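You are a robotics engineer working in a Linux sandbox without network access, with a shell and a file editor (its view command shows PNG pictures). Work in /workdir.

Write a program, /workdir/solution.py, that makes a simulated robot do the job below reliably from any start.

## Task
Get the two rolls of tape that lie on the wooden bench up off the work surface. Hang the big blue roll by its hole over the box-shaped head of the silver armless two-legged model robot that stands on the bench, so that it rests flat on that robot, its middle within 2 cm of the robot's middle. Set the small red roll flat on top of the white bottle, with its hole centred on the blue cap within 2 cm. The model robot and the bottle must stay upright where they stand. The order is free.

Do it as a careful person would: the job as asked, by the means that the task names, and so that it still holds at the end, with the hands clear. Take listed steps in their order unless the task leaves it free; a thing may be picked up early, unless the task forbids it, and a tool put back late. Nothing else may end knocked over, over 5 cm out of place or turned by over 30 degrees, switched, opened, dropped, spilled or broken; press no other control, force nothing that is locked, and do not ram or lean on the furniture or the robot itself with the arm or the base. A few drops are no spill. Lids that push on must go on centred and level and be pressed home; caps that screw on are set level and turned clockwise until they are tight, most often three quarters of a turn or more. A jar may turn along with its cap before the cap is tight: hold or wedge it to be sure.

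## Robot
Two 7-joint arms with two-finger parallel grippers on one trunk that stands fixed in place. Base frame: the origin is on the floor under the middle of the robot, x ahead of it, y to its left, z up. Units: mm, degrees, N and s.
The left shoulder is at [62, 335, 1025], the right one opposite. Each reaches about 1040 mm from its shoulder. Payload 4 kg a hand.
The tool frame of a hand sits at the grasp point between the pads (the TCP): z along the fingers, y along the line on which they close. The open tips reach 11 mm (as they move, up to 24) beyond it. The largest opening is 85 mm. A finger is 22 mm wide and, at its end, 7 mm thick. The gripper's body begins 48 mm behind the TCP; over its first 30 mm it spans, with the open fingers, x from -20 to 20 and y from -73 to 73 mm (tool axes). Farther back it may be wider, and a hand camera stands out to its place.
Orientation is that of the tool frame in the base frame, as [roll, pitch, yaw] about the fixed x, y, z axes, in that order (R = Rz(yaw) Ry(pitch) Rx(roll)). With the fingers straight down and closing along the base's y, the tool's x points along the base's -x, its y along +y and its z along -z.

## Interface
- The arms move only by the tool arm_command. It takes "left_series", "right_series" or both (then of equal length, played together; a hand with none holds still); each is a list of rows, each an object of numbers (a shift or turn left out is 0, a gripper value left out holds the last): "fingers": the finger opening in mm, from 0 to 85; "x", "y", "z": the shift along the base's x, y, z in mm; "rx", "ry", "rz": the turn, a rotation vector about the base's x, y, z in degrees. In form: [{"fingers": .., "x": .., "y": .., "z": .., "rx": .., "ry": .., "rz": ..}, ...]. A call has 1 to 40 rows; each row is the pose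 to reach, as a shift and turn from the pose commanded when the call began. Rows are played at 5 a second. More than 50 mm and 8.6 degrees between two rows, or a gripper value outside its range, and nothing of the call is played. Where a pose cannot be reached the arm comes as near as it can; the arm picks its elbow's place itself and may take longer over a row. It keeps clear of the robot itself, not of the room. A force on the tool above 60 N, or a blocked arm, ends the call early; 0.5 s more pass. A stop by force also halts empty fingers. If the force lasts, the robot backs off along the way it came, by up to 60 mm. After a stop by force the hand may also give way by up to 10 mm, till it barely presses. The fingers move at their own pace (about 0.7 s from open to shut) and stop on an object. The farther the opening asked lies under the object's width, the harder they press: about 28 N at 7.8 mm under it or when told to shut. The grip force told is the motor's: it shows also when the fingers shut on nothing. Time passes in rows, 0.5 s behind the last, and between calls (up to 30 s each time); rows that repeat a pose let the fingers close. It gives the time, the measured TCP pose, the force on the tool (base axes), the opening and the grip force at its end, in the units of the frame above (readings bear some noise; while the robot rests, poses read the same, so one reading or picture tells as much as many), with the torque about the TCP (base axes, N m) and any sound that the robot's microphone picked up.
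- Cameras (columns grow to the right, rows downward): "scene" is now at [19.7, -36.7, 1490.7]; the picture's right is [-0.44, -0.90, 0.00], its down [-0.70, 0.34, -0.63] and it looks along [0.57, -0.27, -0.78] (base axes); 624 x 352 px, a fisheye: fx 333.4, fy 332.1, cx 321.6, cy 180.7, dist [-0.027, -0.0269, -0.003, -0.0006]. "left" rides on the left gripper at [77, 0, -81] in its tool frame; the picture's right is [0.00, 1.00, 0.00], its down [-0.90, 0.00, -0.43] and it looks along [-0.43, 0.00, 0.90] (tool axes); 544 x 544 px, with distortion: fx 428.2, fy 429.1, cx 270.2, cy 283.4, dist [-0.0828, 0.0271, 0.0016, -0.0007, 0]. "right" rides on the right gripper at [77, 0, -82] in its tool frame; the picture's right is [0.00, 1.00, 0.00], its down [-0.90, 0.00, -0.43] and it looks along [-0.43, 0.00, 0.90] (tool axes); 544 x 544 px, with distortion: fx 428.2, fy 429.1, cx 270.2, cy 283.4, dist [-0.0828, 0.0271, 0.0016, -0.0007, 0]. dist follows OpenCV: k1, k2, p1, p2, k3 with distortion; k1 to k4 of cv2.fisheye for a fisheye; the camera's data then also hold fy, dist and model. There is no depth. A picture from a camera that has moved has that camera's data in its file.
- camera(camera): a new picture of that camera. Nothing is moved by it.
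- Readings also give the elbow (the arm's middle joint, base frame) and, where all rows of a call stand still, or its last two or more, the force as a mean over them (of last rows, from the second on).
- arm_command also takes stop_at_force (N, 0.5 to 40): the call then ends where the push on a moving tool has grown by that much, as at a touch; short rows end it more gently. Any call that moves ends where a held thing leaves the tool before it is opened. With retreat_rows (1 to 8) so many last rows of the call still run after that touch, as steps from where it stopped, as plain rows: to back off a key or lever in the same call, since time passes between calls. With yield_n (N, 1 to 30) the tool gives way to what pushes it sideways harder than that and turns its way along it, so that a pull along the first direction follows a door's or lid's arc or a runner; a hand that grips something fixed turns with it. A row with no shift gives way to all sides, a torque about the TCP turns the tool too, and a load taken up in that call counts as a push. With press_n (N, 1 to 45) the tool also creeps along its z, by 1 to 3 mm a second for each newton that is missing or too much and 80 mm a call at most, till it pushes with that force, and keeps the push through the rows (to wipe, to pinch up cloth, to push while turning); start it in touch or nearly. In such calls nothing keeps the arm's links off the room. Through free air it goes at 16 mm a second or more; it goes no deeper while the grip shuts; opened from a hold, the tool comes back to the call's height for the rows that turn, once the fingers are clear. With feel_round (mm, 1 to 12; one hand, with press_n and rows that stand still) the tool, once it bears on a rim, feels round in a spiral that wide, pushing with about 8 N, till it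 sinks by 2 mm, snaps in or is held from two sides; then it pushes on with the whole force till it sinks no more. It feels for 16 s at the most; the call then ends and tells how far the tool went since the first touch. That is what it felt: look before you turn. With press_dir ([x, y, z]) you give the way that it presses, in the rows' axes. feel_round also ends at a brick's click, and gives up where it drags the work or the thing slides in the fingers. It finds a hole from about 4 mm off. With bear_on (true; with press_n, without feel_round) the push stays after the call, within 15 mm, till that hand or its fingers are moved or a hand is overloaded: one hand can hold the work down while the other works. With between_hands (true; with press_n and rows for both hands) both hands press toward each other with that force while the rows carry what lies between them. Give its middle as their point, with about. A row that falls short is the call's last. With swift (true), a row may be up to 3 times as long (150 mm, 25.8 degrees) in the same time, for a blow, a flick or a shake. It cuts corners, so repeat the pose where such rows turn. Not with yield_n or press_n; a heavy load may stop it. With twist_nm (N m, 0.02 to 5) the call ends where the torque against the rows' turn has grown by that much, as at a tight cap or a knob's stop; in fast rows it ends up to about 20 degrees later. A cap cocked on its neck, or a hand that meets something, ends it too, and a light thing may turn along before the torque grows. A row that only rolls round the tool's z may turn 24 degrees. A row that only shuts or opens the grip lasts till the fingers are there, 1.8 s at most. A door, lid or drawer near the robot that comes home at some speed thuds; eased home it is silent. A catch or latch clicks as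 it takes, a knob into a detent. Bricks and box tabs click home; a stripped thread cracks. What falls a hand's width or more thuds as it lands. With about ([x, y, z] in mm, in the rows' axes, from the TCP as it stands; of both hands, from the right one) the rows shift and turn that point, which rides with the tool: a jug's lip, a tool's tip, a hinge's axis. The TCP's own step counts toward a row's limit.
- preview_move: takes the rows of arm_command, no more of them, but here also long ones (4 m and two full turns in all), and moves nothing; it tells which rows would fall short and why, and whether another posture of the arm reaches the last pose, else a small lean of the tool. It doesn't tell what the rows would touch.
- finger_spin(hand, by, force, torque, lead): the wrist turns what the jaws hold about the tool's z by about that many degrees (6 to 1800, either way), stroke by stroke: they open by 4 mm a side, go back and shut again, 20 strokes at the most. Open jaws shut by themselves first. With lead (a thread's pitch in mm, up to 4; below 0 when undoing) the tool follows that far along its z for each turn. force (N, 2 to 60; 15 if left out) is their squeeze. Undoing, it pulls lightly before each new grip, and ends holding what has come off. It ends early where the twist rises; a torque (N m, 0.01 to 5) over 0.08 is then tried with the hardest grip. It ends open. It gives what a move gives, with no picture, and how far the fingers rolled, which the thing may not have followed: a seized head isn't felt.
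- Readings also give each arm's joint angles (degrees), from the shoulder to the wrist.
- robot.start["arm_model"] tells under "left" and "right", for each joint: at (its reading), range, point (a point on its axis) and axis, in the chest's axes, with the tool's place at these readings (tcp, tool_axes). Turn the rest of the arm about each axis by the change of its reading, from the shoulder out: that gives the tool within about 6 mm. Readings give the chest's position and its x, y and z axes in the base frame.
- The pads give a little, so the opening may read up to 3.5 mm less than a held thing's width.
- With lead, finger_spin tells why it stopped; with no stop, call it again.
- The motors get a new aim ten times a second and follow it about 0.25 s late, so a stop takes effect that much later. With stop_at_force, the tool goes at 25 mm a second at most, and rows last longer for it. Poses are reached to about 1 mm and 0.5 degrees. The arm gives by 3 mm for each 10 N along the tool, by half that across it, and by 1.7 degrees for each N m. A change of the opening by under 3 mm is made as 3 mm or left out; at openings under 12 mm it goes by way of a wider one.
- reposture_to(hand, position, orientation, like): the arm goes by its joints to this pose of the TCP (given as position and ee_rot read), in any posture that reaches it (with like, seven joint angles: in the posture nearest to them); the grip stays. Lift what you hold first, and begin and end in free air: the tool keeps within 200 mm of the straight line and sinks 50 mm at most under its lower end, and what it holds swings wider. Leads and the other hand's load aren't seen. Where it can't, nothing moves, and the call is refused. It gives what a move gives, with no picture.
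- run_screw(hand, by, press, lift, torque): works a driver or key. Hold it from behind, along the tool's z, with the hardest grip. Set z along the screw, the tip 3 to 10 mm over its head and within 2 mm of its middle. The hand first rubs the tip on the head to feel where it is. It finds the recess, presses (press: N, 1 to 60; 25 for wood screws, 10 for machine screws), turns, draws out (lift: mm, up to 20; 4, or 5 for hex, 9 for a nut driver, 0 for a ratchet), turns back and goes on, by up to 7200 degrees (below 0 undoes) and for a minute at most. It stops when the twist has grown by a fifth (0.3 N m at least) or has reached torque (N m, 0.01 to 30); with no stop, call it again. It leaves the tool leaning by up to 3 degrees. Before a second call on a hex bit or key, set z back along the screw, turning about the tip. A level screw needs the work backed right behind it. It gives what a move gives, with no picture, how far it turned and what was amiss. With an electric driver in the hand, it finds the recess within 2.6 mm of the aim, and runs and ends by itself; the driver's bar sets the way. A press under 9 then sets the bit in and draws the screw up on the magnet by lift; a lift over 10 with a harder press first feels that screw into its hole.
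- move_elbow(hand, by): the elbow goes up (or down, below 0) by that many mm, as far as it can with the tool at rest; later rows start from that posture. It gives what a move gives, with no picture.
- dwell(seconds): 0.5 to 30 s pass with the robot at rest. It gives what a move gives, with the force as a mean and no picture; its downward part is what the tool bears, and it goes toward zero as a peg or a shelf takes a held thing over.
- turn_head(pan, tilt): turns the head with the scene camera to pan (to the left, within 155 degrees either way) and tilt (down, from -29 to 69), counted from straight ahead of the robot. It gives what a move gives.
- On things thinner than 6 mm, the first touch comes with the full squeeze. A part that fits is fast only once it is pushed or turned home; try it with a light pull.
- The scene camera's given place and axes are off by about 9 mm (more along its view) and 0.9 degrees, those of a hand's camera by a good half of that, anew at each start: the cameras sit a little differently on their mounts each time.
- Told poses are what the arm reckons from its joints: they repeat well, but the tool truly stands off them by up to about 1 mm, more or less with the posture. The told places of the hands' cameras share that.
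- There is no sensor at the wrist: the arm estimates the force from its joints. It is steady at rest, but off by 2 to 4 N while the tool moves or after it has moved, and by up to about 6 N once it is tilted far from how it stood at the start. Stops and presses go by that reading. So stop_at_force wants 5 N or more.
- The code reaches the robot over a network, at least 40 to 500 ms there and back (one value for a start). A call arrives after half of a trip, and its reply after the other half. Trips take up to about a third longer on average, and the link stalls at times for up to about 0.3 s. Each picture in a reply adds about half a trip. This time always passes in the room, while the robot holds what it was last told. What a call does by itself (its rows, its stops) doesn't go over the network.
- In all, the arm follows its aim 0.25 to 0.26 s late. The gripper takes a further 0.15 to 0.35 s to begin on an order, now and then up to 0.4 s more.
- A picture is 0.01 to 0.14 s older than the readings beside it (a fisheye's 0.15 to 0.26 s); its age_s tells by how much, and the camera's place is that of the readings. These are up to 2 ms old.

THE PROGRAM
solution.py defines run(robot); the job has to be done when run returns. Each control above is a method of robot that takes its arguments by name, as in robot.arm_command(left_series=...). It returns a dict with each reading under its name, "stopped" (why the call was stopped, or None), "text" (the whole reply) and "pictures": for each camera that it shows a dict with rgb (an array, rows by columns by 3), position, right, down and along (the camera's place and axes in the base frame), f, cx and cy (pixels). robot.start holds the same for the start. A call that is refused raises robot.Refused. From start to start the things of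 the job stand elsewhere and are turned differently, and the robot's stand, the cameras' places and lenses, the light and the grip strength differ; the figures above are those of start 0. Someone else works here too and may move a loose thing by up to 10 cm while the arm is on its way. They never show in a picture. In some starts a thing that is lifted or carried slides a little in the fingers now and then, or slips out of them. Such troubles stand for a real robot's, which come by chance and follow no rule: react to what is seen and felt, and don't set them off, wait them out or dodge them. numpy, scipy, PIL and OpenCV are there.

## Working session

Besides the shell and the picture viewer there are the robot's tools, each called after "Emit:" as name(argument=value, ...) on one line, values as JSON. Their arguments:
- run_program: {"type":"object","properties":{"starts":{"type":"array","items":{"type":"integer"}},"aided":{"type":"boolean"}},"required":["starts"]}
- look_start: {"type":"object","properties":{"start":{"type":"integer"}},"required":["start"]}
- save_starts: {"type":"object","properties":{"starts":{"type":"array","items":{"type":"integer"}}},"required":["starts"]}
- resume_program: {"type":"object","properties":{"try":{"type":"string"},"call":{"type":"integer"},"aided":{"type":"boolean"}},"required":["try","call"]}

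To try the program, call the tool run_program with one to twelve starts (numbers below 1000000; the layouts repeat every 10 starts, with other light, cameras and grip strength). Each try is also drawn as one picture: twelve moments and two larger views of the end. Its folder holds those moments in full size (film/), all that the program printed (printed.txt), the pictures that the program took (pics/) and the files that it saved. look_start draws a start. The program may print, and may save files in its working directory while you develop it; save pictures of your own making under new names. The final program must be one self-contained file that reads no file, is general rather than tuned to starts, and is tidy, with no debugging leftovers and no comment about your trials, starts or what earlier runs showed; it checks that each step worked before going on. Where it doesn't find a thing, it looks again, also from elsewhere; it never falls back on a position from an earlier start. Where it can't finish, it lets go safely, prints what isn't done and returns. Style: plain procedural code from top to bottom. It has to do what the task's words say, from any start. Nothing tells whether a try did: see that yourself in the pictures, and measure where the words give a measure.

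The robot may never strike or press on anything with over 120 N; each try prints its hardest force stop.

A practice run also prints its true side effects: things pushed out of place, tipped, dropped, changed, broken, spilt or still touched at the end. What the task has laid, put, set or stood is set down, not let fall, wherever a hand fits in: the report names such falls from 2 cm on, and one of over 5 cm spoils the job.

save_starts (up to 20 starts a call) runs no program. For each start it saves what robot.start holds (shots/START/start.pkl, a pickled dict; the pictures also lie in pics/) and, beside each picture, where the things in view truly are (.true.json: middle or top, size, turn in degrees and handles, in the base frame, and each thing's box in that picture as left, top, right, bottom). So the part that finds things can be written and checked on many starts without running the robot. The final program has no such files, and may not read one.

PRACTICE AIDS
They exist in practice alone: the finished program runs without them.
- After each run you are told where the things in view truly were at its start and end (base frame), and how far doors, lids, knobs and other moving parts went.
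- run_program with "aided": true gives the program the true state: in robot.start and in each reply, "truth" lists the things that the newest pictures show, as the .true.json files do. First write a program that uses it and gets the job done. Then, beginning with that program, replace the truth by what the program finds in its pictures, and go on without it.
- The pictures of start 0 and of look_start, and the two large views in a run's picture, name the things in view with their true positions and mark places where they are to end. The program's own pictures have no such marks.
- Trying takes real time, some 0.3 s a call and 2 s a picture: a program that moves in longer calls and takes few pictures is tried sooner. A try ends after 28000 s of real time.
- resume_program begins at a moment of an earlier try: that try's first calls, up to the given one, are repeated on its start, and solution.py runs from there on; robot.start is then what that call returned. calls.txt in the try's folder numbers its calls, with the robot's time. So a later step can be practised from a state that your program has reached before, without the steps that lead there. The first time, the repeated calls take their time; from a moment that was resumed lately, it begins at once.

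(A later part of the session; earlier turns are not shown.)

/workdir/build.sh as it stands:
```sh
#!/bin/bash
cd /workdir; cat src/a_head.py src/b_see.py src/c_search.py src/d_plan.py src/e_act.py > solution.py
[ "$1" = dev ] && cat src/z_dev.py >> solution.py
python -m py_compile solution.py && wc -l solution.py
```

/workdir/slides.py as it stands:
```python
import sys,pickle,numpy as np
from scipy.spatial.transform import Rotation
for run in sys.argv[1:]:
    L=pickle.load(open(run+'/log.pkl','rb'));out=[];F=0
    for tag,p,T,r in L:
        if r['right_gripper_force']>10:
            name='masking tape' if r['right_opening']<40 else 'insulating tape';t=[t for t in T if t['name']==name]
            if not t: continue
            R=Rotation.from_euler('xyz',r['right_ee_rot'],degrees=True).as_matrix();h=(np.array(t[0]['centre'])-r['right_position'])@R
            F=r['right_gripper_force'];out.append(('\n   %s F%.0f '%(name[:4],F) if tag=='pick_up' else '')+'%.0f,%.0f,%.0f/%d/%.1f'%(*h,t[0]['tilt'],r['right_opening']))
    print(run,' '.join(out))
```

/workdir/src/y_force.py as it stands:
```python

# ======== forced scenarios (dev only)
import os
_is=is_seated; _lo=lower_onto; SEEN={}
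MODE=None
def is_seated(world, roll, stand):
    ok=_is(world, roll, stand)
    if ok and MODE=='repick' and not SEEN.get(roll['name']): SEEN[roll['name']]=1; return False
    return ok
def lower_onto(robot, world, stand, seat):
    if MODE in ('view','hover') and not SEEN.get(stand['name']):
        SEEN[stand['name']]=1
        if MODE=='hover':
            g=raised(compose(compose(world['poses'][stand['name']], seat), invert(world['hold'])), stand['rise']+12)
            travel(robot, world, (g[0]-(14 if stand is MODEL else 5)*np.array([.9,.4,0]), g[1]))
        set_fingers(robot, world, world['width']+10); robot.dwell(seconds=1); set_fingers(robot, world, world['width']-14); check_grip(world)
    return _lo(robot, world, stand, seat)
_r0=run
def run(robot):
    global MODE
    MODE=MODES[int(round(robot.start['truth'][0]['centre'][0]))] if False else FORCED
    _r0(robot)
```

Emit:
run_program(starts=[50,54], aided=true)

```text
start 50: the program ran to its end; ended at 179 s after 105 calls; force stops 0; side effects: none; picture: runs/013_start50/film.png
truly, at the start (base frame, mm): masking tape middle [705.0, -142.0, 732.0], turned -91.0 degrees; linkage robot middle [752.0, -17.0, 897.0], turned 85.0 degrees; insulating tape middle [578.0, -21.0, 729.0], turned -83.0 degrees; alcohol bottle middle [670.0, 120.0, 794.0], turned -90.0 degrees; stilt robot head middle [426.0, 294.0, 1104.0], turned to -0.0 degrees (shut -60.0, open 60.0); stilt robot left arm middle [324.0, 318.0, 1051.0], turned to -0.0 degrees (shut 0.0, open 100.0); stilt robot middle [426.0, 290.0, 934.0], turned -90.0 degrees; linkage robot head middle [755.0, -18.0, 1091.0], turned to 0.0 degrees (shut -60.0, open 60.0); black robot left arm middle [691.0, -382.0, 1095.0],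 turned to -0.0 degrees (shut 0.0, open 100.0)
truly, at the end (base frame, mm): masking tape middle [752.0, -13.0, 1082.0], turned -128.0 degrees; linkage robot middle [752.0, -17.0, 897.0], turned 85.0 degrees; insulating tape middle [670.0, 120.0, 851.0], turned -77.0 degrees; alcohol bottle middle [670.0, 120.0, 794.0], turned -90.0 degrees; stilt robot left arm middle [324.0, 318.0, 1051.0], turned to -0.0 degrees (shut 0.0, open 100.0); linkage robot head middle [755.0, -18.0, 1091.0], turned to 0.0 degrees (shut -60.0, open 60.0); stilt robot head middle [426.0, 294.0, 1104.0], turned to -0.0 degrees (shut -60.0, open 60.0); black robot left arm middle [691.0, -382.0, 1095.0], turned to -0.0 degrees (shut 0.0, open 100.0); black robot head middle [795.0, -367.0, 1147.0], turned to -0.0 degrees (shut -60.0, open 60.0); stilt robot middle [426.0, 290.0, 934.0], turned -90.0 degrees; black robot right arm middle [898.0, -346.0, 1095.0], turned to -0.0 degrees (shut 0.0, open 100.0); black robot middle [777.0, -369.0, 930.0], turned -90.0 degrees; lid middle [670.0, 120.0, 863.0], turned -90.0 degrees
truly, parts that move: stilt robot head turns from -60 (shut) to 60 (open) degrees: -0 at the start, -0 to -0 on the way, -0 at the end; stilt robot left arm turns from 0 (shut) to 100 (open) degrees: -0 at the start, -0 to -0 on the way, -0 at the end; linkage robot head turns from -60 (shut) to 60 (open) degrees: 0 at the start, 0 to 0 on the way, 0 at the end; black robot left arm turns from 0 (shut) to 100 (open) degrees: -0 at the start, -0 to -0 on the way, -0 at the end; stilt robot right arm turns from 0 (shut) to 100 (open) degrees: -0 at the start, -0 to -0 on the way, -0 at the end; black robot head turns from -60 (shut) to 60 (open) degrees: -0 at the start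, -0 to -0 on the way, -0 at the end; black robot right arm turns from 0 (shut) to 100 (open) degrees: -0 at the start, -0 to -0 on the way, -0 at the end; d string tuning peg turns from -180 (shut) to 180 (open) degrees: -0 at the start, -0 to -0 on the way, -0 at the end
blue roll: there is no room or reach for the hand
Done: the blue roll is on the model robot
Done: the red roll is on the bottle
pics 41 jmax [ 53  59  70 132  79 102 145]

start 54: the program ran to its end; ended at 158 s after 83 calls; force stops 0; side effects: none; picture: runs/013_start54/film.png
truly, at the start (base frame, mm): masking tape middle [675.0, -143.0, 732.0], turned 8.0 degrees; linkage robot middle [865.0, -32.0, 897.0], turned -90.0 degrees; insulating tape middle [694.0, -11.0, 729.0], turned 25.0 degrees; alcohol bottle middle [720.0, 120.0, 794.0], turned -90.0 degrees; stilt robot head middle [476.0, 294.0, 1104.0], turned to -0.0 degrees (shut -60.0, open 60.0); stilt robot left arm middle [374.0, 318.0, 1051.0], turned to -0.0 degrees (shut 0.0, open 100.0); stilt robot right arm middle [580.0, 275.0, 1051.0], turned to -0.0 degrees (shut 0.0, open 100.0); stilt robot middle [476.0, 290.0, 934.0], turned -90.0 degrees
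truly, at the end (base frame, mm): masking tape middle [864.0, -39.0, 1082.0], turned 15.0 degrees; linkage robot middle [865.0, -32.0, 897.0], turned -90.0 degrees; insulating tape middle [720.0, 120.0, 850.0], turned 29.0 degrees; alcohol bottle middle [720.0, 120.0, 794.0], turned -90.0 degrees; stilt robot left arm middle [374.0, 318.0, 1051.0], turned to -0.0 degrees (shut 0.0, open 100.0); stilt robot head middle [476.0, 294.0, 1104.0], turned to -0.0 degrees (shut -60.0, open 60.0); linkage robot head middle [862.0, -31.0, 1091.0], turned to -0.0 degrees (shut -60.0, open 60.0); black robot left arm middle [741.0, -383.0, 1095.0], turned to -0.0 degrees (shut 0.0, open 100.0); black robot head middle [845.0, -367.0, 1147.0], turned to -0.0 degrees (shut -60.0, open 60.0); stilt robot middle [476.0, 290.0, 934.0], turned -90.0 degrees; stilt robot right arm middle [580.0, 275.0, 1051.0], turned to -0.0 degrees (shut 0.0, open 100.0); black robot middle [827.0, -369.0, 930.0], turned -90.0 degrees
truly, parts that move: stilt robot head turns from -60 (shut) to 60 (open) degrees: -0 at the start, -0 to -0 on the way, -0 at the end; stilt robot left arm turns from 0 (shut) to 100 (open) degrees: -0 at the start, -0 to -0 on the way, -0 at the end; stilt robot right arm turns from 0 (shut) to 100 (open) degrees: -0 at the start, -0 to -0 on the way, -0 at the end; black robot left arm turns from 0 (shut) to 100 (open) degrees: -0 at the start, -0 to -0 on the way, -0 at the end; linkage robot head turns from -60 (shut) to 60 (open) degrees: 0 at the start, 0 to 0 on the way, -0 at the end; black robot head turns from -60 (shut) to 60 (open) degrees: -0 at the start, -0 to -0 on the way, -0 at the end; black robot right arm turns from 0 (shut) to 100 (open) degrees: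 -0 at the start, -0 to -0 on the way, -0 at the end; d string tuning peg turns from -180 (shut) to 180 (open) degrees: -0 at the start, -0 to -0 on the way, -0 at the end
blue roll: there is no room or reach for the hand
red roll: there is no room or reach for the hand
Done: the blue roll is on the model robot
Done: the red roll is on the bottle
pics 33 jmax [ 54  58  70 131  79 106 147]
```

```bash
cd /workdir && ./build.sh dev && cat src/y_force.py >> solution.py; echo "FORCED='view'" >> solution.py
```

```text
1018 solution.py
```

Emit:
run_program(starts=[51,52], aided=true)

```text
start 51: the program ran to its end; ended at 257 s after 113 calls; force stops 0; side effects: insulating tape tipped; masking tape tipped; picture: runs/014_start51/film.png
truly, at the start (base frame, mm): masking tape middle [638.0, -80.0, 732.0], turned 167.0 degrees; linkage robot middle [777.0, 3.0, 897.0], turned 175.0 degrees; insulating tape middle [594.0, 62.0, 729.0], turned 38.0 degrees; alcohol bottle middle [670.0, 170.0, 794.0], turned -90.0 degrees; stilt robot head middle [426.0, 344.0, 1104.0], turned to -0.0 degrees (shut -60.0, open 60.0); stilt robot left arm middle [324.0, 368.0, 1051.0], turned to -0.0 degrees (shut 0.0, open 100.0); stilt robot middle [426.0, 340.0, 934.0], turned -90.0 degrees; black robot left arm middle [691.0, -332.0, 1095.0], turned to -0.0 degrees (shut 0.0, open 100.0)
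truly, at the end (base frame, mm): masking tape middle [782.0, -3.0, 1082.0], turned -58.0 degrees; linkage robot middle [777.0, 3.0, 897.0], turned 175.0 degrees; insulating tape middle [670.0, 170.0, 851.0], turned 112.0 degrees; alcohol bottle middle [670.0, 170.0, 794.0], turned -90.0 degrees; stilt robot left arm middle [324.0, 368.0, 1051.0], turned to -0.0 degrees (shut 0.0, open 100.0); black robot left arm middle [691.0, -332.0, 1095.0], turned to -0.0 degrees (shut 0.0, open 100.0); linkage robot head middle [778.0, 6.0, 1091.0], turned to -0.0 degrees (shut -60.0, open 60.0); stilt robot head middle [426.0, 344.0, 1104.0], turned to -0.0 degrees (shut -60.0, open 60.0); black robot head middle [795.0, -317.0, 1147.0], turned to -0.0 degrees (shut -60.0, open 60.0); stilt robot middle [426.0, 340.0, 934.0], turned -90.0 degrees; black robot right arm middle [898.0, -296.0, 1095.0], turned to -0.0 degrees (shut 0.0, open 100.0); black robot middle [777.0, -319.0, 930.0], turned -90.0 degrees
truly, parts that move: stilt robot head turns from -60 (shut) to 60 (open) degrees: -0 at the start, -0 to -0 on the way, -0 at the end; stilt robot left arm turns from 0 (shut) to 100 (open) degrees: -0 at the start, -0 to -0 on the way, -0 at the end; black robot left arm turns from 0 (shut) to 100 (open) degrees: -0 at the start, -0 to -0 on the way, -0 at the end; linkage robot head turns from -60 (shut) to 60 (open) degrees: 0 at the start, 0 to 0 on the way, -0 at the end; stilt robot right arm turns from 0 (shut) to 100 (open) degrees: -0 at the start, -0 to -0 on the way, -0 at the end; black robot head turns from -60 (shut) to 60 (open) degrees: -0 at the start, -0 to -0 on the way, -0 at the end; black robot right arm turns from 0 (shut) to 100 (open) degrees: -0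 at the start, -0 to -0 on the way, -0 at the end; d string tuning peg turns from -180 (shut) to 180 (open) degrees: -0 at the start, -0 to -0 on the way, -0 at the end
blue roll: it slipped out of the fingers
red roll: it slipped out of the fingers
Done: the blue roll is on the model robot
Done: the red roll is on the bottle
pics 42 jmax [ 73  63  80 133  79 102 144]

start 52: the program ran to its end; ended at 705 s after 345 calls; force stops 0; side effects: masking tape tipped; insulating tape on the floor; insulating tape was dropped, not set down; masking tape was dropped, not set down; picture: runs/014_start52/film.png
truly, at the start (base frame, mm): masking tape middle [700.0, -170.0, 732.0], turned -90.0 degrees; linkage robot middle [862.0, -51.0, 897.0], turned 152.0 degrees; insulating tape middle [714.0, -1.0, 729.0], turned 104.0 degrees; alcohol bottle middle [720.0, 120.0, 794.0], turned -90.0 degrees; stilt robot head middle [476.0, 294.0, 1104.0], turned to -0.0 degrees (shut -60.0, open 60.0); stilt robot left arm middle [374.0, 318.0, 1051.0], turned to -0.0 degrees (shut 0.0, open 100.0); stilt robot middle [476.0, 290.0, 934.0], turned -90.0 degrees; stilt robot right arm middle [580.0, 275.0, 1051.0], turned to -0.0 degrees (shut 0.0, open 100.0)
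truly, at the end (base frame, mm): masking tape middle [864.0, -59.0, 1082.0], turned 103.0 degrees; linkage robot middle [862.0, -51.0, 897.0], turned 152.0 degrees; insulating tape middle [551.0, 201.0, 9.0], turned 91.0 degrees; alcohol bottle middle [720.0, 120.0, 794.0], turned -90.0 degrees; stilt robot left arm middle [374.0, 318.0, 1051.0], turned to -0.0 degrees (shut 0.0, open 100.0); stilt robot head middle [476.0, 294.0, 1104.0], turned to -0.0 degrees (shut -60.0, open 60.0); linkage robot head middle [864.0, -49.0, 1091.0], turned to 0.0 degrees (shut -60.0, open 60.0); black robot left arm middle [741.0, -383.0, 1095.0], turned to -0.0 degrees (shut 0.0, open 100.0); black robot head middle [845.0, -367.0, 1147.0], turned to -0.0 degrees (shut -60.0, open 60.0); stilt robot middle [476.0, 290.0, 934.0], turned -90.0 degrees; stilt robot right arm middle [580.0, 275.0, 1051.0], turned to -0.0 degrees (shut 0.0, open 100.0); black robot right arm middle [948.0, -346.0, 1095.0], turned to -0.0 degrees (shut 0.0, open 100.0)
truly, parts that move: stilt robot head turns from -60 (shut) to 60 (open) degrees: -0 at the start, -0 to -0 on the way, -0 at the end; stilt robot left arm turns from 0 (shut) to 100 (open) degrees: -0 at the start, -0 to -0 on the way, -0 at the end; stilt robot right arm turns from 0 (shut) to 100 (open) degrees: -0 at the start, -0 to -0 on the way, -0 at the end; linkage robot head turns from -60 (shut) to 60 (open) degrees: 0 at the start, 0 to 0 on the way, 0 at the end; black robot left arm turns from 0 (shut) to 100 (open) degrees: -0 at the start, -0 to -0 on the way, -0 at the end; black robot head turns from -60 (shut) to 60 (open) degrees: -0 at the start, -0 to -0 on the way, -0 at the end; black robot right arm turns from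 0 (shut) to 100 (open) degrees: -0 at the start, -0 to -0 on the way, -0 at the end; d string tuning peg turns from -180 (shut) to 180 (open) degrees: -0 at the start, -0 to -0 on the way, -0 at the end
blue roll: it slipped out of the fingers
blue roll: it needs another grip
blue roll: it is not where it was
red roll: it slipped out of the fingers
red roll: the red roll is not to be found
red roll: the red roll is not to be found
red roll: the red roll is not to be found
red roll: the red roll is not to be found
red roll: the red roll is not to be found
red roll: the red roll is not to be found
red roll: the red roll is not to be found
red roll: the red roll is not to be found
red roll: the red roll is not to be found
red roll: there is no room or reach for the hand
red roll: the red roll is not to be found
red roll: the red roll is not to be found
red roll: the red roll is not to be found
red roll: the red roll is not to be found
red roll: the red roll is not to be found
red roll: the red roll is not to be found
red roll: the red roll is not to be found
red roll: the red roll is not to be found
red roll: the red roll is not to be found
Done: the blue roll is on the model robot
Not done: the red roll is not on the bottle
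pics 157 jmax [108  86  93 130 150 101 154]
```

```bash
cd /workdir && sed -n '/slipped/,/grip az.*45 62/p' runs/014_start52/notes.txt | grep -v "^pic\|fit " | cut -c1-175 | head -64; grep -B3 "no room" runs/014_start52/notes.txt | cut -c1-200; python slides.py runs/014_start52
```

```text
>>> blue roll: it slipped out of the fingers
move t=80 [ 579.7 -114.2  853.4] via [] miss [-0.4 -0.2 -0.2] j [ 22  33   1 122   4 -15  -4] F [1.2, -0.2, 5.0] o 9.9 
  grip az 10 [ -6.5 -44.8  15.6] tilt 45 22.415233987133995 44.415233987133995
move t=88 [ 796.2 -254.4  786.5] via [[579.0, -114.0, 853.0], [796.0, -254.0, 853.0]] miss [ 0.5 -0.1  0. ] j [  1  55  -4  90  11 -10  -5] F [1.9, 1.3, 4.0] o 44.8 
    stay blue roll True [(0.59, 86)] [ 793.  -209.   732.1] [-1.5  0.9 -0. ] err [ 1.  -1.   0.1]
move t=89 [ 794.1 -254.3  779.8] via [] miss [-1.2  0.3  0.1] j [  2  55  -3  91  11 -12  -5] F [1.0, 1.5, 7.3] o 44.8 
move t=92 [ 794.1 -254.3  747.8] via [] miss [ 1.1 -0.2  0.1] j [  2  59  -2  90  10 -14  -4] F [1.8, 2.3, 4.7] o 44.8 
    stay blue roll True [(0.71, 87)] [ 793.  -208.6  730.7] [-0.1  0.  -0. ] err [ 1.  -0.6 -1.3]
move t=96 [ 795.1 -254.4  785.8] via [] miss [-0.5  0.6 -0.2] j [  2  55  -3  91  11 -11  -4] F [2.7, 2.1, 2.3] o 20.8 
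    hold [ -7.2 -44.7  31. ] tilt 26.7 droop -6.4 depth 12.5
move t=103 [ 737.9  -94.7 1197.8] via [[766.0, -226.0, 786.0], [766.0, -226.0, 1198.0]] miss [ 0.4 -1.1 -0.3] j [ 11  32 -18  47  13  63  -5] F [1.9, -0.7, 3.8] o 20.8 
    hold [ -7.  -45.4  31.6] tilt 26.8 droop -6.1 depth 11.9
move t=110 [ 794.1 -254.3  802.8] via [[731.0, -191.0, 1198.0], [731.0, -191.0, 803.0]] miss [-0.   0.4  0.2] j [  2  53  -2  91  18  -9 -13] F [1.2, 3.3, 1.9] o 20.8 
move t=114 [ 794.1 -253.9  747.8] via [] miss [ 0.4  0.1 20.3] j [  3  57   0  90  17 -13 -12] F [2.9, 1.0, 0.0] o 20.0 stopped in row 14 (right hand): the forc
move t=117 [ 794.4 -253.9  807.3] via [] miss [-0.5  0.  -0.2] j [  2  52  -2  91  18  -8 -12] F [1.3, 0.8, 2.6] o 29.1 
>>> blue roll: it needs another grip
move t=119 [ 664.7 -230.2  862.5] via [] miss [ 0.1 -0.2 -0.6] j [ 11  36   3 112  12  -9 -13] F [1.8, 1.1, 3.3] o 29.1 
  grip az 4 [ -6.5 -44.8  15.6] tilt 45 22.415233987133995 44.415233987133995
move t=127 [ 802.7 -255.7  787.1] via [] miss [0.5 0.4 0.4] j [  8  55   4  89  10  -9 -14] F [2.0, -0.1, 4.1] o 44.0 
    stay blue roll False [(0.0, 0)] [ 805.7 -210.6  733.5] [-0.2 -0.4  0. ] err [ 89.7 -44.6   1.5]
>>> blue roll: it is not where it was
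move t=130 [ 666.4 -233.9  855. ] via [] miss [-1.5 -0.3 -0.1] j [ 11  36   3 112  11 -10 -12] F [1.8, 0.1, 2.5] o 44.0 
  grip az 4 [ -6.  -44.5  14.7] tilt 50 23.084224531137757 45.08422453113776
move t=135 [ 715.5 -211.1  784.8] via [] miss [ 0.6 -0.7  0.4] j [ 22  52  14 109   0 -30 -14] F [2.1, 0.9, 5.2] o 44.0 
    stay blue roll True [(0.73, 97)] [ 716.9 -165.9  732. ] [-0.7  1.1  0. ] err [ 0.9  0.1 -0. ]
move t=137 [ 714.4 -210.7  778.7] via [] miss [-0.3  0.8 -0.4] j [ 23  53  14 109  -1 -31 -14] F [2.3, -0.7, 4.4] o 44.0 
move t=140 [ 714.4 -210.7  746.7] via [] miss [-0.3  0.1 -0.2] j [ 22  58  13 109  -1 -35 -15] F [4.1, 1.7, 4.2] o 44.0 
    stay blue roll True [(0.71, 88)] [ 717.  -166.4  730.8] [-0.2 -0.   0. ] err [ 1.  -0.4 -1.2]
move t=143 [ 714.1 -210.7  784.6] via [] miss [0.  0.3 0.2] j [ 22  52  13 110   0 -30 -14] F [1.8, 1.2, 1.3] o 21.6 
    hold [ -8.1 -44.4  16.1] tilt 49.7 droop 1.2 depth 18.4
move t=148 [ 714.9 -102.7 1165.7] via [] miss [ 0.1 -0.1  0.4] j [14 20 -6 79  4 30 -2] F [2.8, 1.5, 0.9] o 20.8 
    hold [ -7.7 -44.7  18.4] tilt 45.2 droop 0.7 depth 17.8
  seat cost 0.48 [ 2.3 -8.7 15.4] [ 0.2 -4.   5.9] slope 4
move t=152 [ 852.5 -101.4 1153.5] via [[715.0, -103.0, 1166.0], [853.0, -101.0, 1166.0]] miss [ 0.5 -0.1 -0.4] j [ 28  46  14  36  14  54 -32] F [1.8, 1.3, 2.7] o 20.8 
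    hold [ -7.9 -44.8  18.9] tilt 45.1 droop 0.9 depth 17.1
    stay model robot True [(0.89, 58)] [ 864.4  -50.3 1069.9] [  0.1  -0.3 -11.8] err [  2.4   0.7 172.9]
move t=154 [ 850.9 -102.6 1146.2] via [] miss [-0.2  0.1  0.2] j [ 29  45  14  40  15  51 -33] F [1.4, 1.4, 2.9] o 20.8 
    hold [ -7.7 -44.5  18.6] tilt 45.3 droop 0.8 depth 17.5
    stay model robot True [(0.6, 39)] [ 864.4  -50.4 1069.9] [  0.1  -0.3 -11.8] err [  2.4   0.6 172.9]
move t=156 [ 851.  -102.3 1131.7] via [] miss [ 0.1  0.  -0.5] j [ 30  45  15  43  15  49 -35] F [2.1, -0.1, 4.2] o 20.8 
    hold [ -7.4 -44.8  18.2] tilt 45.2 droop 0.7 depth 18.1
move t=159 [ 851.1 -102.8 1111.2] via [] miss [-0.3 -0.4  0.4] j [ 30  45  16  47  16  45 -36] F [2.7, 1.1, 4.0] o 20.8 
    hold [ -7.7 -44.7  18.3] tilt 44.8 droop 0.8 depth 17.8
move t=160 [ 851.3 -102.7 1104.1] via [] miss [ 0.4 -0.4 -0.4] j [ 30  45  15  47  15  45 -35] F [1.3, -0.9, 2.9] o 20.8 
move t=164 [ 851.9 -102.3 1153.6] via [] miss [-0.7 -0.2 -0.3] j [ 28  46  14  37  14  54 -31] F [2.1, 2.0, 2.3] o 30.1 
move t=166 [ 731.3 -105.6 1206.7] via [] miss [0.1 0.  0.5] j [16 28 -3 53  2 58  0] F [2.8, -0.2, 2.7] o 30.1 
move t=172 [598.4 -64.4 848.7] via [] miss [ 0.4  0.5 -0.2] j [ 26  36   0 114   4 -11  -3] F [0.7, 1.0, 5.0] o 30.1 
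  grip az 27 [-4.9  0.  13.4] tilt 45 62.0 84.0
>>> red roll: it slipped out of the fingers
move t=195 [491.6 -42.9 850.8] via [] miss [-1.1 -0.2 -0.1] j [ 33  31   0 130   3 -21  -2] F [2.0, 1.7, 5.1] o 48.3 
move t=200 [ 555.1 -152.3  946. ] via [] miss [ 0.8  0.5 -0.5] j [-43  62 -85 100  43  44  30] F [1.7, -1.1, 3.9] o 48.3 
move t=206 [412.7  22.2 946. ] via [] miss [-0.1  0.1  0.6] j [107  31  60 116  11  20 -63] F [1.8, -0.1, 3.5] o 48.3 
move t=210 [ 509.2 -137.7 1025. ] via [] miss [-0.1 -0.9 -0.8] j [ 42  10  23 105  -8  40   8] F [1.4, 1.5, 5.0] o 48.3 
move t=213 [474.1   3.7 977.9] via [] miss [0.2 0.4 0.7] j [ 42  14   5 119 -18   6  19] F [1.2, -0.3, 3.4] o 48.3 
move t=218 [ 447.9 -204.1  977.9] via [[476.0, -176.0, 979.0], [476.0, -176.0, 978.0]] miss [ 0.2  0.3 -0. ] j [108  35  92 126 -12  27 -41] F [2.9, 1.3, 3.0] o 48.3 
move t=222 [ 616.5 -148.5  977.9] via [] miss [-0.2  0.1  0.1] j [ 23  20   8 110 -20  10  20] F [1.1, 0.2, 3.4] o 48.3 
move t=226 [638.1  26.  977.9] via [] miss [0.1 0.1 0.2] j [ 37  30   8  92 -17  18  15] F [2.8, -1.7, 3.5] o 48.3 
move t=232 [ 605.5 -309.9  977.9] via [] miss [-0.3 -0.2 -0.3] j [  5  16   5 117 -23   7  24] F [3.7, 1.5, 2.7] o 48.3 
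>>> red roll: the red roll is not to be found
move t=236 [ 509.2 -137.7 1025. ] via [] miss [0.  0.2 0.3] j [ 34   9  13 105  -4  39   4] F [2.5, 1.4, 2.5] o 48.3 
move t=238 [474.1   3.7 977.9] via [] miss [ 0.7 -0.7 -0.5] j [ 39  14   1 119 -14   6  15] F [2.3, 0.0, 2.9] o 48.3 
move t=244 [ 447.9 -204.1  977.9] via [[475.0, -147.0, 977.0], [475.0, -147.0, 978.0]] miss [-0.8 -0.  -0.2] j [108  36  92 126 -13  27 -40] F [2.5, 2.5, 2.9] o 48.3 
move t=247 [ 616.5 -148.5  977.9] via [] miss [0.6 0.6 1.3] j [ 25  20  10 109 -22  10  22] F [1.9, -0.4, 4.5] o 48.3 
move t=251 [638.1  26.  977.9] via [] miss [-0.1 -0.1 -0.5] j [ 38  31  10  92 -19  18  16] F [2.1, 0.1, 3.8] o 48.3 
move t=454 [ 605.5 -309.9  977.9] via [] miss [0.3 0.3 0.3] j [  5  16   5 117 -23   7  24] F [2.4, 0.8, 3.4] o 48.3 
pic 99 find
    fit red roll [(0.15, 30), (0.49, 47), (0.24, 21)] [1026.1  -46.5  727.5] [2.2 8.  0.2] err [ 475.1 -247.5  718.5]
>>> red roll: there is no room or reach for the hand
runs/014_start52 
   mask F22 -8,-44,13/0/20.8 -7,-44,14/2/20.3 
   mask F21 -7,-45,30/161/20.8 -7,-45,29/168/20.8 
   mask F21 -7,-45,13/180/21.6 -7,-45,15/175/20.8 -7,-45,16/176/20.8 -7,-45,15/176/20.8 -7,-45,16/176/20.8 -7,-45,15/176/20.8 
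   insu F22 -6,-1,12/0/60.5 -6,-1,12/0/60.5
```

```bash
cd /workdir && printf 'def run(robot):\n    pass\n' > solution.py && sed -n '36,66p' runs/014_start52/calls.txt | cut -c1-90
```

```text
36 72.4 s arm_command
37 73.9 s dwell
38 75.3 s arm_command
39 79.6 s arm_command
40 79.7 s camera
41 83.7 s arm_command
42 87.8 s arm_command
43 87.8 s camera
44 89.0 s arm_command
45 92.1 s arm_command
46 92.2 s camera
47 94.0 s arm_command
48 95.9 s arm_command
49 96.0 s camera
50 103.0 s arm_command
51 103.1 s camera
52 110.4 s arm_command
53 113.8 s arm_command
54 115.2 s arm_command
55 117.0 s arm_command
56 119.4 s arm_command
57 119.4 s camera
58 124.8 s arm_command
59 127.1 s arm_command
60 127.2 s camera
61 129.6 s arm_command
62 129.7 s camera
63 133.6 s arm_command
64 135.2 s arm_command
65 135.2 s camera
66 136.7 s arm_command
```

```bash
cd /workdir && cat build.sh && wc -l src/*.py && cat src/a_head.py src/b_see.py
```

```text
#!/bin/bash
cd /workdir; cat src/a_head.py src/b_see.py src/c_search.py src/d_plan.py src/e_act.py > solution.py
[ "$1" = dev ] && cat src/z_dev.py >> solution.py
python -m py_compile solution.py && wc -l solution.py
  124 src/a_head.py
  203 src/b_see.py
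  144 src/c_search.py
  181 src/d_plan.py
  308 src/e_act.py
   44 src/x_collect.py
   22 src/y_force.py
   58 src/z_dev.py
 1084 total
"""Hang the blue roll over the model robot's head and set the red roll on the bottle.

The right arm does the work with its fingers tilted forward and its camera on top,
so that the camera looks straight down on what the fingers hold.

Units are mm and degrees. A pose is a pair (position, rotation matrix).
"""
import itertools
from functools import partial

import cv2
import numpy as np
from scipy.ndimage import uniform_filter1d
from scipy.optimize import least_squares
from scipy.spatial import cKDTree
from scipy.spatial.transform import Rotation

UP = np.array([0.0, 0.0, 1.0])
LEVEL = np.eye(3)

# For every thing, 'level' is the height of its origin over the bench, and 'spread' is how far a guess
# of its pose may be off (shifts, turns). A sighting needs a 'share' of its edge points in view to
# match, and at 'least' so many. A roll's origin is its middle; 'outer', 'core' and 'hole' are radii.
ROLL = {'spread': (6, 6, 6, 6, 6, 0.01), 'share': 0.44, 'least': 45}
BLUE = dict(ROLL, name='blue roll', colour='blue', level=12.5, height=25.0, outer=56.0, core=41.0, hole=38.0)
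RED = dict(ROLL, name='red roll', colour='red', level=9.5, height=19.0, outer=31.0, core=20.5, hole=17.3)

# The bottle's origin is the top of its cap, the model's is the top of its shoulder plate.
# A roll rests with its middle 'seat' over that origin, and is free of the stand 'rise' higher up.
BOTTLE = dict(name='bottle', spread=(6, 6, 2, 0.01, 0.01, 0.01), share=0.52, least=35,
              level=151.0, outer=28.0, seat=-20.0, rise=29.5)
MODEL = dict(name='model robot', spread=(6, 6, 3, 0.1, 0.1, 4), share=0.52, least=100,
             level=350.0, outer=73.0, seat=12.5, rise=38.0)
JOBS = ((BLUE, MODEL), (RED, BOTTLE))
THINGS = (BLUE, RED, BOTTLE, MODEL)

CAP_RADIUS = 14.5
CAP_HEIGHT = 20.0
PLATE = np.array([[30.2, -66], [30.2, 66], [-30.2, 66], [-30.2, -66]])
PLATE_THICKNESS = 3.0
HEAD_PROFILE = np.array([[-18, 6], [19.3, 11], [22.3, 28.5], [12, 36.8], [-17.9, 33.6]])
HEAD_HALF_WIDTH = 19.0

# The arm and the hand.
SHOULDER = np.array([62.0, -335.0, 1025.0])
UPPER_ARM, FOREARM, FOLDED_SPAN, WRIST_TO_TCP = 421.0, 314.0, 248.0, 310.0
CAMERA = np.array([77.0, 0.0, -82.0])
FULL_OPENING = 85.0
FINGER_HALF_WIDTH = 11.0


class Trouble(Exception):
    """A step did not go as planned."""


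# ---------------------------------------------------------------- geometry

def turn(vector):
    return Rotation.from_rotvec(vector, degrees=True).as_matrix()


def turn_between(start, end):
    return Rotation.from_matrix(end @ start.T).as_rotvec(degrees=True)


def bearing(point):
    """The azimuth of a point as seen from the shoulder."""
    return np.degrees(np.arctan2(point[1] - SHOULDER[1], point[0] - SHOULDER[0]))


def lean(rotation):
    return np.degrees(np.arccos(np.clip(rotation[2, 2], -1, 1)))


def tool_axes(azimuth, tilt):
    """Fingers tilted from straight down toward an azimuth, closing level, camera on top."""
    return turn(azimuth * UP) @ turn([0, -tilt, 0]) @ np.diag([1.0, -1.0, -1.0])


def apply(pose, points):
    return np.asarray(points) @ pose[1].T + pose[0]


def compose(outer, inner):
    return apply(outer, inner[0]), outer[1] @ inner[1]


def invert(pose):
    return -pose[0] @ pose[1], pose[1].T


def raised(pose, height):
    return pose[0] + height * UP, pose[1]


def distance(a, b):
    return float(np.linalg.norm(np.subtract(a, b)))


def circle(radius, z, count=72):
    angles = np.linspace(0, 2 * np.pi, count, endpoint=False)
    return np.column_stack([radius * np.cos(angles), radius * np.sin(angles), np.zeros(count) + z])


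def segment(start, end, step=2.5):
    count = max(3, int(distance(start, end) / step))
    return np.linspace(start, end, count + 2)[1:-1]


def tip_reach(opening):
    """How far the finger tips stand beyond the TCP."""
    return 24 - 13 * (np.clip(opening, 0, FULL_OPENING) / FULL_OPENING) ** 2.3


def finger_pieces(opening):
    """The corners of the fingers' pads and links, as four convex pieces in the tool's axes."""
    inner, tip = opening / 2, tip_reach(opening)
    pad = [(11, inner, tip), (11, inner + 7, tip), (8, inner + 14, tip - 7),
           (14, inner, tip - 38), (14, inner + 16, tip - 38)]
    links = [(14, inner, tip - 37), (14, inner + 33, tip - 42), (20, 8, -55), (20, 70, -55)]
    return [np.array([(sign * x, side * y, z) for x, y, z in piece for sign in (-1, 1)])
            for piece in (pad, links) for side in (-1, 1)]



# ---------------------------------------------------------------- pictures

def project(picture, points):
    local = apply(invert(picture['pose']), points)
    depth = np.maximum(local[..., 2], 1e-3)
    x, y = np.clip(local[..., 0] / depth, -2, 2), np.clip(local[..., 1] / depth, -2, 2)
    k1, k2, p1, p2, k3 = picture['dist']
    r2 = x * x + y * y
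    scale = 1 + r2 * (k1 + r2 * (k2 + r2 * k3))
    u = x * scale + 2 * p1 * x * y + p2 * (r2 + 2 * x * x)
    v = y * scale + 2 * p2 * x * y + p1 * (r2 + 2 * y * y)
    return np.stack([u * picture['f'] + picture['cx'], v * picture['fy'] + picture['cy']], -1)


def sample(image, pixels):
    return cv2.remap(image, pixels.astype(np.float32), None, cv2.INTER_LINEAR)


def colour_maps(rgb):
    """Log colour, darkness, blueness and redness. Their steps hardly depend on the light."""
    rgb = cv2.GaussianBlur(rgb.astype(np.float32), (0, 0), 0.8) + 6
    red, green, blue = rgb.transpose(2, 0, 1)
    return {'any': np.log(rgb), 'dark': -np.log(rgb.mean(axis=2)),
            'blue': 2 * (blue - red) / (blue + red), 'red': 2 * (red - green) / (red + green)}


def hull_mask(picture, points):
    hull = cv2.convexHull(np.int32(np.round(project(picture, points))))
    return cv2.fillConvexPoly(np.zeros(picture['rgb'].shape[:2], np.uint8), hull, 1) > 0


def roll_mask(picture, roll, pose):
    faces = (-roll['height'] / 2, roll['height'] / 2)
    lower, upper = (hull_mask(picture, apply(pose, circle(roll['hole'], z))) for z in faces)
    rims = np.vstack([circle(roll['outer'], z) for z in faces])
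    return hull_mask(picture, apply(pose, rims)) & ~(lower & upper)


def without(picture, mask):
    """The picture with the masked pixels, and those next to them, no longer counted as free."""
    rest = cv2.erode(np.float32(~mask), np.ones((7, 7), np.uint8), borderValue=0)
    return dict(picture, free=picture['free'] * rest)


def without_pegs(picture, poses):
    """The picture without the cap and the head, whose edges could be taken for those of a roll's hole."""
    cap = np.vstack([circle(CAP_RADIUS + 1, z) for z in (0, -CAP_HEIGHT)])
    head = [(x, y, z) for x, z in HEAD_PROFILE for y in (-HEAD_HALF_WIDTH, HEAD_HALF_WIDTH)]
    for stand, peg in ((BOTTLE, cap), (MODEL, head)):
        if stand['name'] in poses:
            points = apply(poses[stand['name']], peg)
            if apply(invert(picture['pose']), points)[:, 2].min() > 30:
                picture = without(picture, hull_mask(picture, points))
    return picture


def prepared(picture, mount):
    """Add the camera's true pose, the colour maps and the pixels that the fingers leave free."""
    axes = np.column_stack([picture['right'], picture['down'], picture['along']])
    told = np.array(picture['position']), Rotation.from_matrix(axes).as_matrix()
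    picture = dict(picture, pose=compose(told, mount), maps=colour_maps(picture['rgb']), free=1)
    fingers = [hull_mask(picture, apply(picture['hand'], piece))
               for piece in finger_pieces(picture['opening'])]
    return without(picture, np.any(fingers, axis=0))


# ---------------------------------------------------------------- outlines
# An outline lists the edges of a thing as seen from an eye point, in the thing's own axes.
# An edge is (points, map). The map is higher on the left of the edge, going along the points.

def cylinder_rim(radius, top, bottom, eye):
    """The top rim where the wall is turned away from the eye, else the bottom rim."""
    rim = circle(radius, top)
    rim[rim[:, :2] @ eye[:2] > radius ** 2, 2] = bottom
    return rim


def roll_outline(roll, eye):
    top = roll['height'] / 2
    return [(cylinder_rim(roll['outer'], top, -top, eye), roll['colour']),
            (circle(roll['core'], top)[::-1], roll['colour']),
            (cylinder_rim(roll['hole'], -top, top, eye), 'any')]


def model_outline(eye):
    edges = []
    for start, end in zip(PLATE, np.roll(PLATE, -1, axis=0)):
        middle = (start + end) / 2
        z = -PLATE_THICKNESS if middle @ (eye[:2] - middle) > 0 else 0
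        edges.append(segment(np.r_[start, z], np.r_[end, z]))
    following = np.roll(HEAD_PROFILE, -1, axis=0)
    outward = (following - HEAD_PROFILE) @ [[0, -1], [1, 0]]
    facing = np.sum(outward * (eye[[0, 2]] - HEAD_PROFILE), axis=1) > 0
    for k, ((x, z), (next_x, next_z)) in enumerate(zip(HEAD_PROFILE, following)):
        if facing[k] or facing[k - 1]:
            edges.append(segment([x, -HEAD_HALF_WIDTH, z], [x, HEAD_HALF_WIDTH, z]))
        for y in (-HEAD_HALF_WIDTH, HEAD_HALF_WIDTH):
            if facing[k] or y * (eye[1] - y) > 0:
                edges.append(segment([x, y, z], [next_x, y, next_z]))
    return [(edge, 'any') for edge in edges]


def thing_outline(thing, eye):
    if thing is MODEL:
        return model_outline(eye)
    if thing is BOTTLE:
        return [(cylinder_rim(CAP_RADIUS, 0, -CAP_HEIGHT, eye), 'blue')]
    return roll_outline(thing, eye)


def finger_outline(eye):
    """The pads of the fully open hand, in the tool's axes."""
    y, tip, x = FULL_OPENING / 2, tip_reach(FULL_OPENING), FINGER_HALF_WIDTH
    lines = [([-x, y, -16], [-x, y, tip - 6]), ([5 - x, y, tip], [x - 5, y, tip]),
             ([x - 1.5, y + 1, tip - 1.5], [x - 1.5, y + 6, tip - 1.5]),
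             ([x, y + 6.6, tip - 5], [x, y + 6.6, tip - 10])]
    right = [segment(end, start, 0.7) for start, end in lines]
    left = [line[::-1] * [1, -1, 1] for line in right]
    return [(line, 'dark') for line in right + left]


# ---------------------------------------------------------------- fitting

def find_edges(picture, points, channel, reach):
    """Search across a projected edge, `reach` pixels each way, for the steepest step.

    Gives the pixels found, the edge's normals, which points are in view and which show a step.
    """
    pixels = project(picture, points)
    along = np.gradient(pixels, axis=0)
    normals = along @ [[0, -1], [1, 0]] / (np.linalg.norm(along, axis=1, keepdims=True) + 1e-9)
    offsets = np.arange(-reach - 1.0, reach + 1.1, 0.5)
    strips = pixels[:, None] + offsets[:, None] * normals[:, None]
    profiles = uniform_filter1d(sample(picture['maps'][channel], strips), 3, axis=0)
    steps = profiles[:, 4:] - profiles[:, :-4]
    if channel == 'any':
        steps = np.sqrt(np.mean(steps ** 2, axis=2))
    offsets = offsets[2:-2]
    best = np.argmax((steps * np.exp(-0.5 * (offsets / reach) ** 2))[:, 1:-1], axis=1) + 1
    before, peak, after = (steps[np.arange(len(best)), best + k] for k in (-1, 0, 1))
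    fine = np.clip((after - before) / np.maximum(2 * (2 * peak - before - after), 1e-6), -1, 1)
    found = pixels + (offsets[best] + 0.5 * fine)[:, None] * normals
    in_view = sample(picture['free'], np.stack([pixels, found], 1)).min(axis=1) > 0.99
    return found, normals, in_view, in_view & (peak > 0.04) & (peak >= np.maximum(before, after))


def fit_pose(pictures, outline, guess, spread):
    """Move a thing's pose until its outline lies on the edges in the pictures.

    `spread` tells how far the guess may be off: three shifts and three turns, in its own axes.
    Gives the pose, the share of the edge points in view that match, and how many they are.
    """
    def moved(change):
        return compose(guess, (change[:3], turn(change[3:])))

    def misses(change):
        pose = moved(change)
        return np.concatenate([np.sum((project(picture, apply(pose, points)) - found) * normals, axis=1)
                               for picture, points, found, normals in matches])

    def residuals(change, tolerance):
        miss = misses(change) / tolerance
        return np.r_[np.sign(miss) * np.sqrt(np.log1p(miss ** 2)), change / spread]

    change = np.zeros(6)
    widest = max(spread[0] * pictures[0]['f'] / distance(pictures[0]['pose'][0], guess[0]), 6)
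    for reach in [*np.round(np.geomspace(widest, 3, 4)), 3]:
        pose, matches, in_view = moved(change), [], 0
        for picture in pictures:
            parts = []
            for points, channel in outline(apply(invert(pose), picture['pose'][0])):
                found, normals, shown, good = find_edges(picture, apply(pose, points), channel, reach)
                parts.append((points[good], found[good], normals[good]))
                in_view += shown.sum()
            matches.append((picture, *map(np.vstack, zip(*parts))))
        if len(misses(change)) < 12:
            return guess, 0.0, 0
        change = least_squares(residuals, change, x_scale=spread, args=(reach / 4,), max_nfev=25).x
    matched = int(np.sum(np.abs(misses(change)) < 1.4))
    return moved(change), matched / in_view, matched


def fit_thing(thing, pictures, guess, spread):
    """Fit a thing's pose. A roll's coloured edges go first, as its hole's two rims are easily mixed up."""
    if 'colour' in thing:
        guess = fit_pose(pictures, lambda eye: roll_outline(thing, eye)[:2], guess, spread)[0]
    return fit_pose(pictures, partial(thing_outline, thing), guess, spread)


def calibrate(pictures):
    """How the camera sits on its mount, going by where it sees the open fingers, or None."""
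    mean = dict(pictures[0], rgb=np.mean([picture['rgb'] for picture in pictures], axis=0))
    mean = dict(prepared(mean, (np.zeros(3), LEVEL)), free=np.ones(mean['rgb'].shape[:2], np.float32))
    fits = [fit_pose([mean], finger_outline, mean['hand'], (off, off, off, 0.3, 0.3, 0.3))
            for off in (5, 8, 12, 16)]
    seen, share, _ = max(fits, key=lambda fit: fit[1])
    if share < 0.5:
        return None
    camera_on_hand = compose(invert(seen), mean['pose'])
    return compose(invert(mean['pose']), compose(mean['hand'], camera_on_hand))
```

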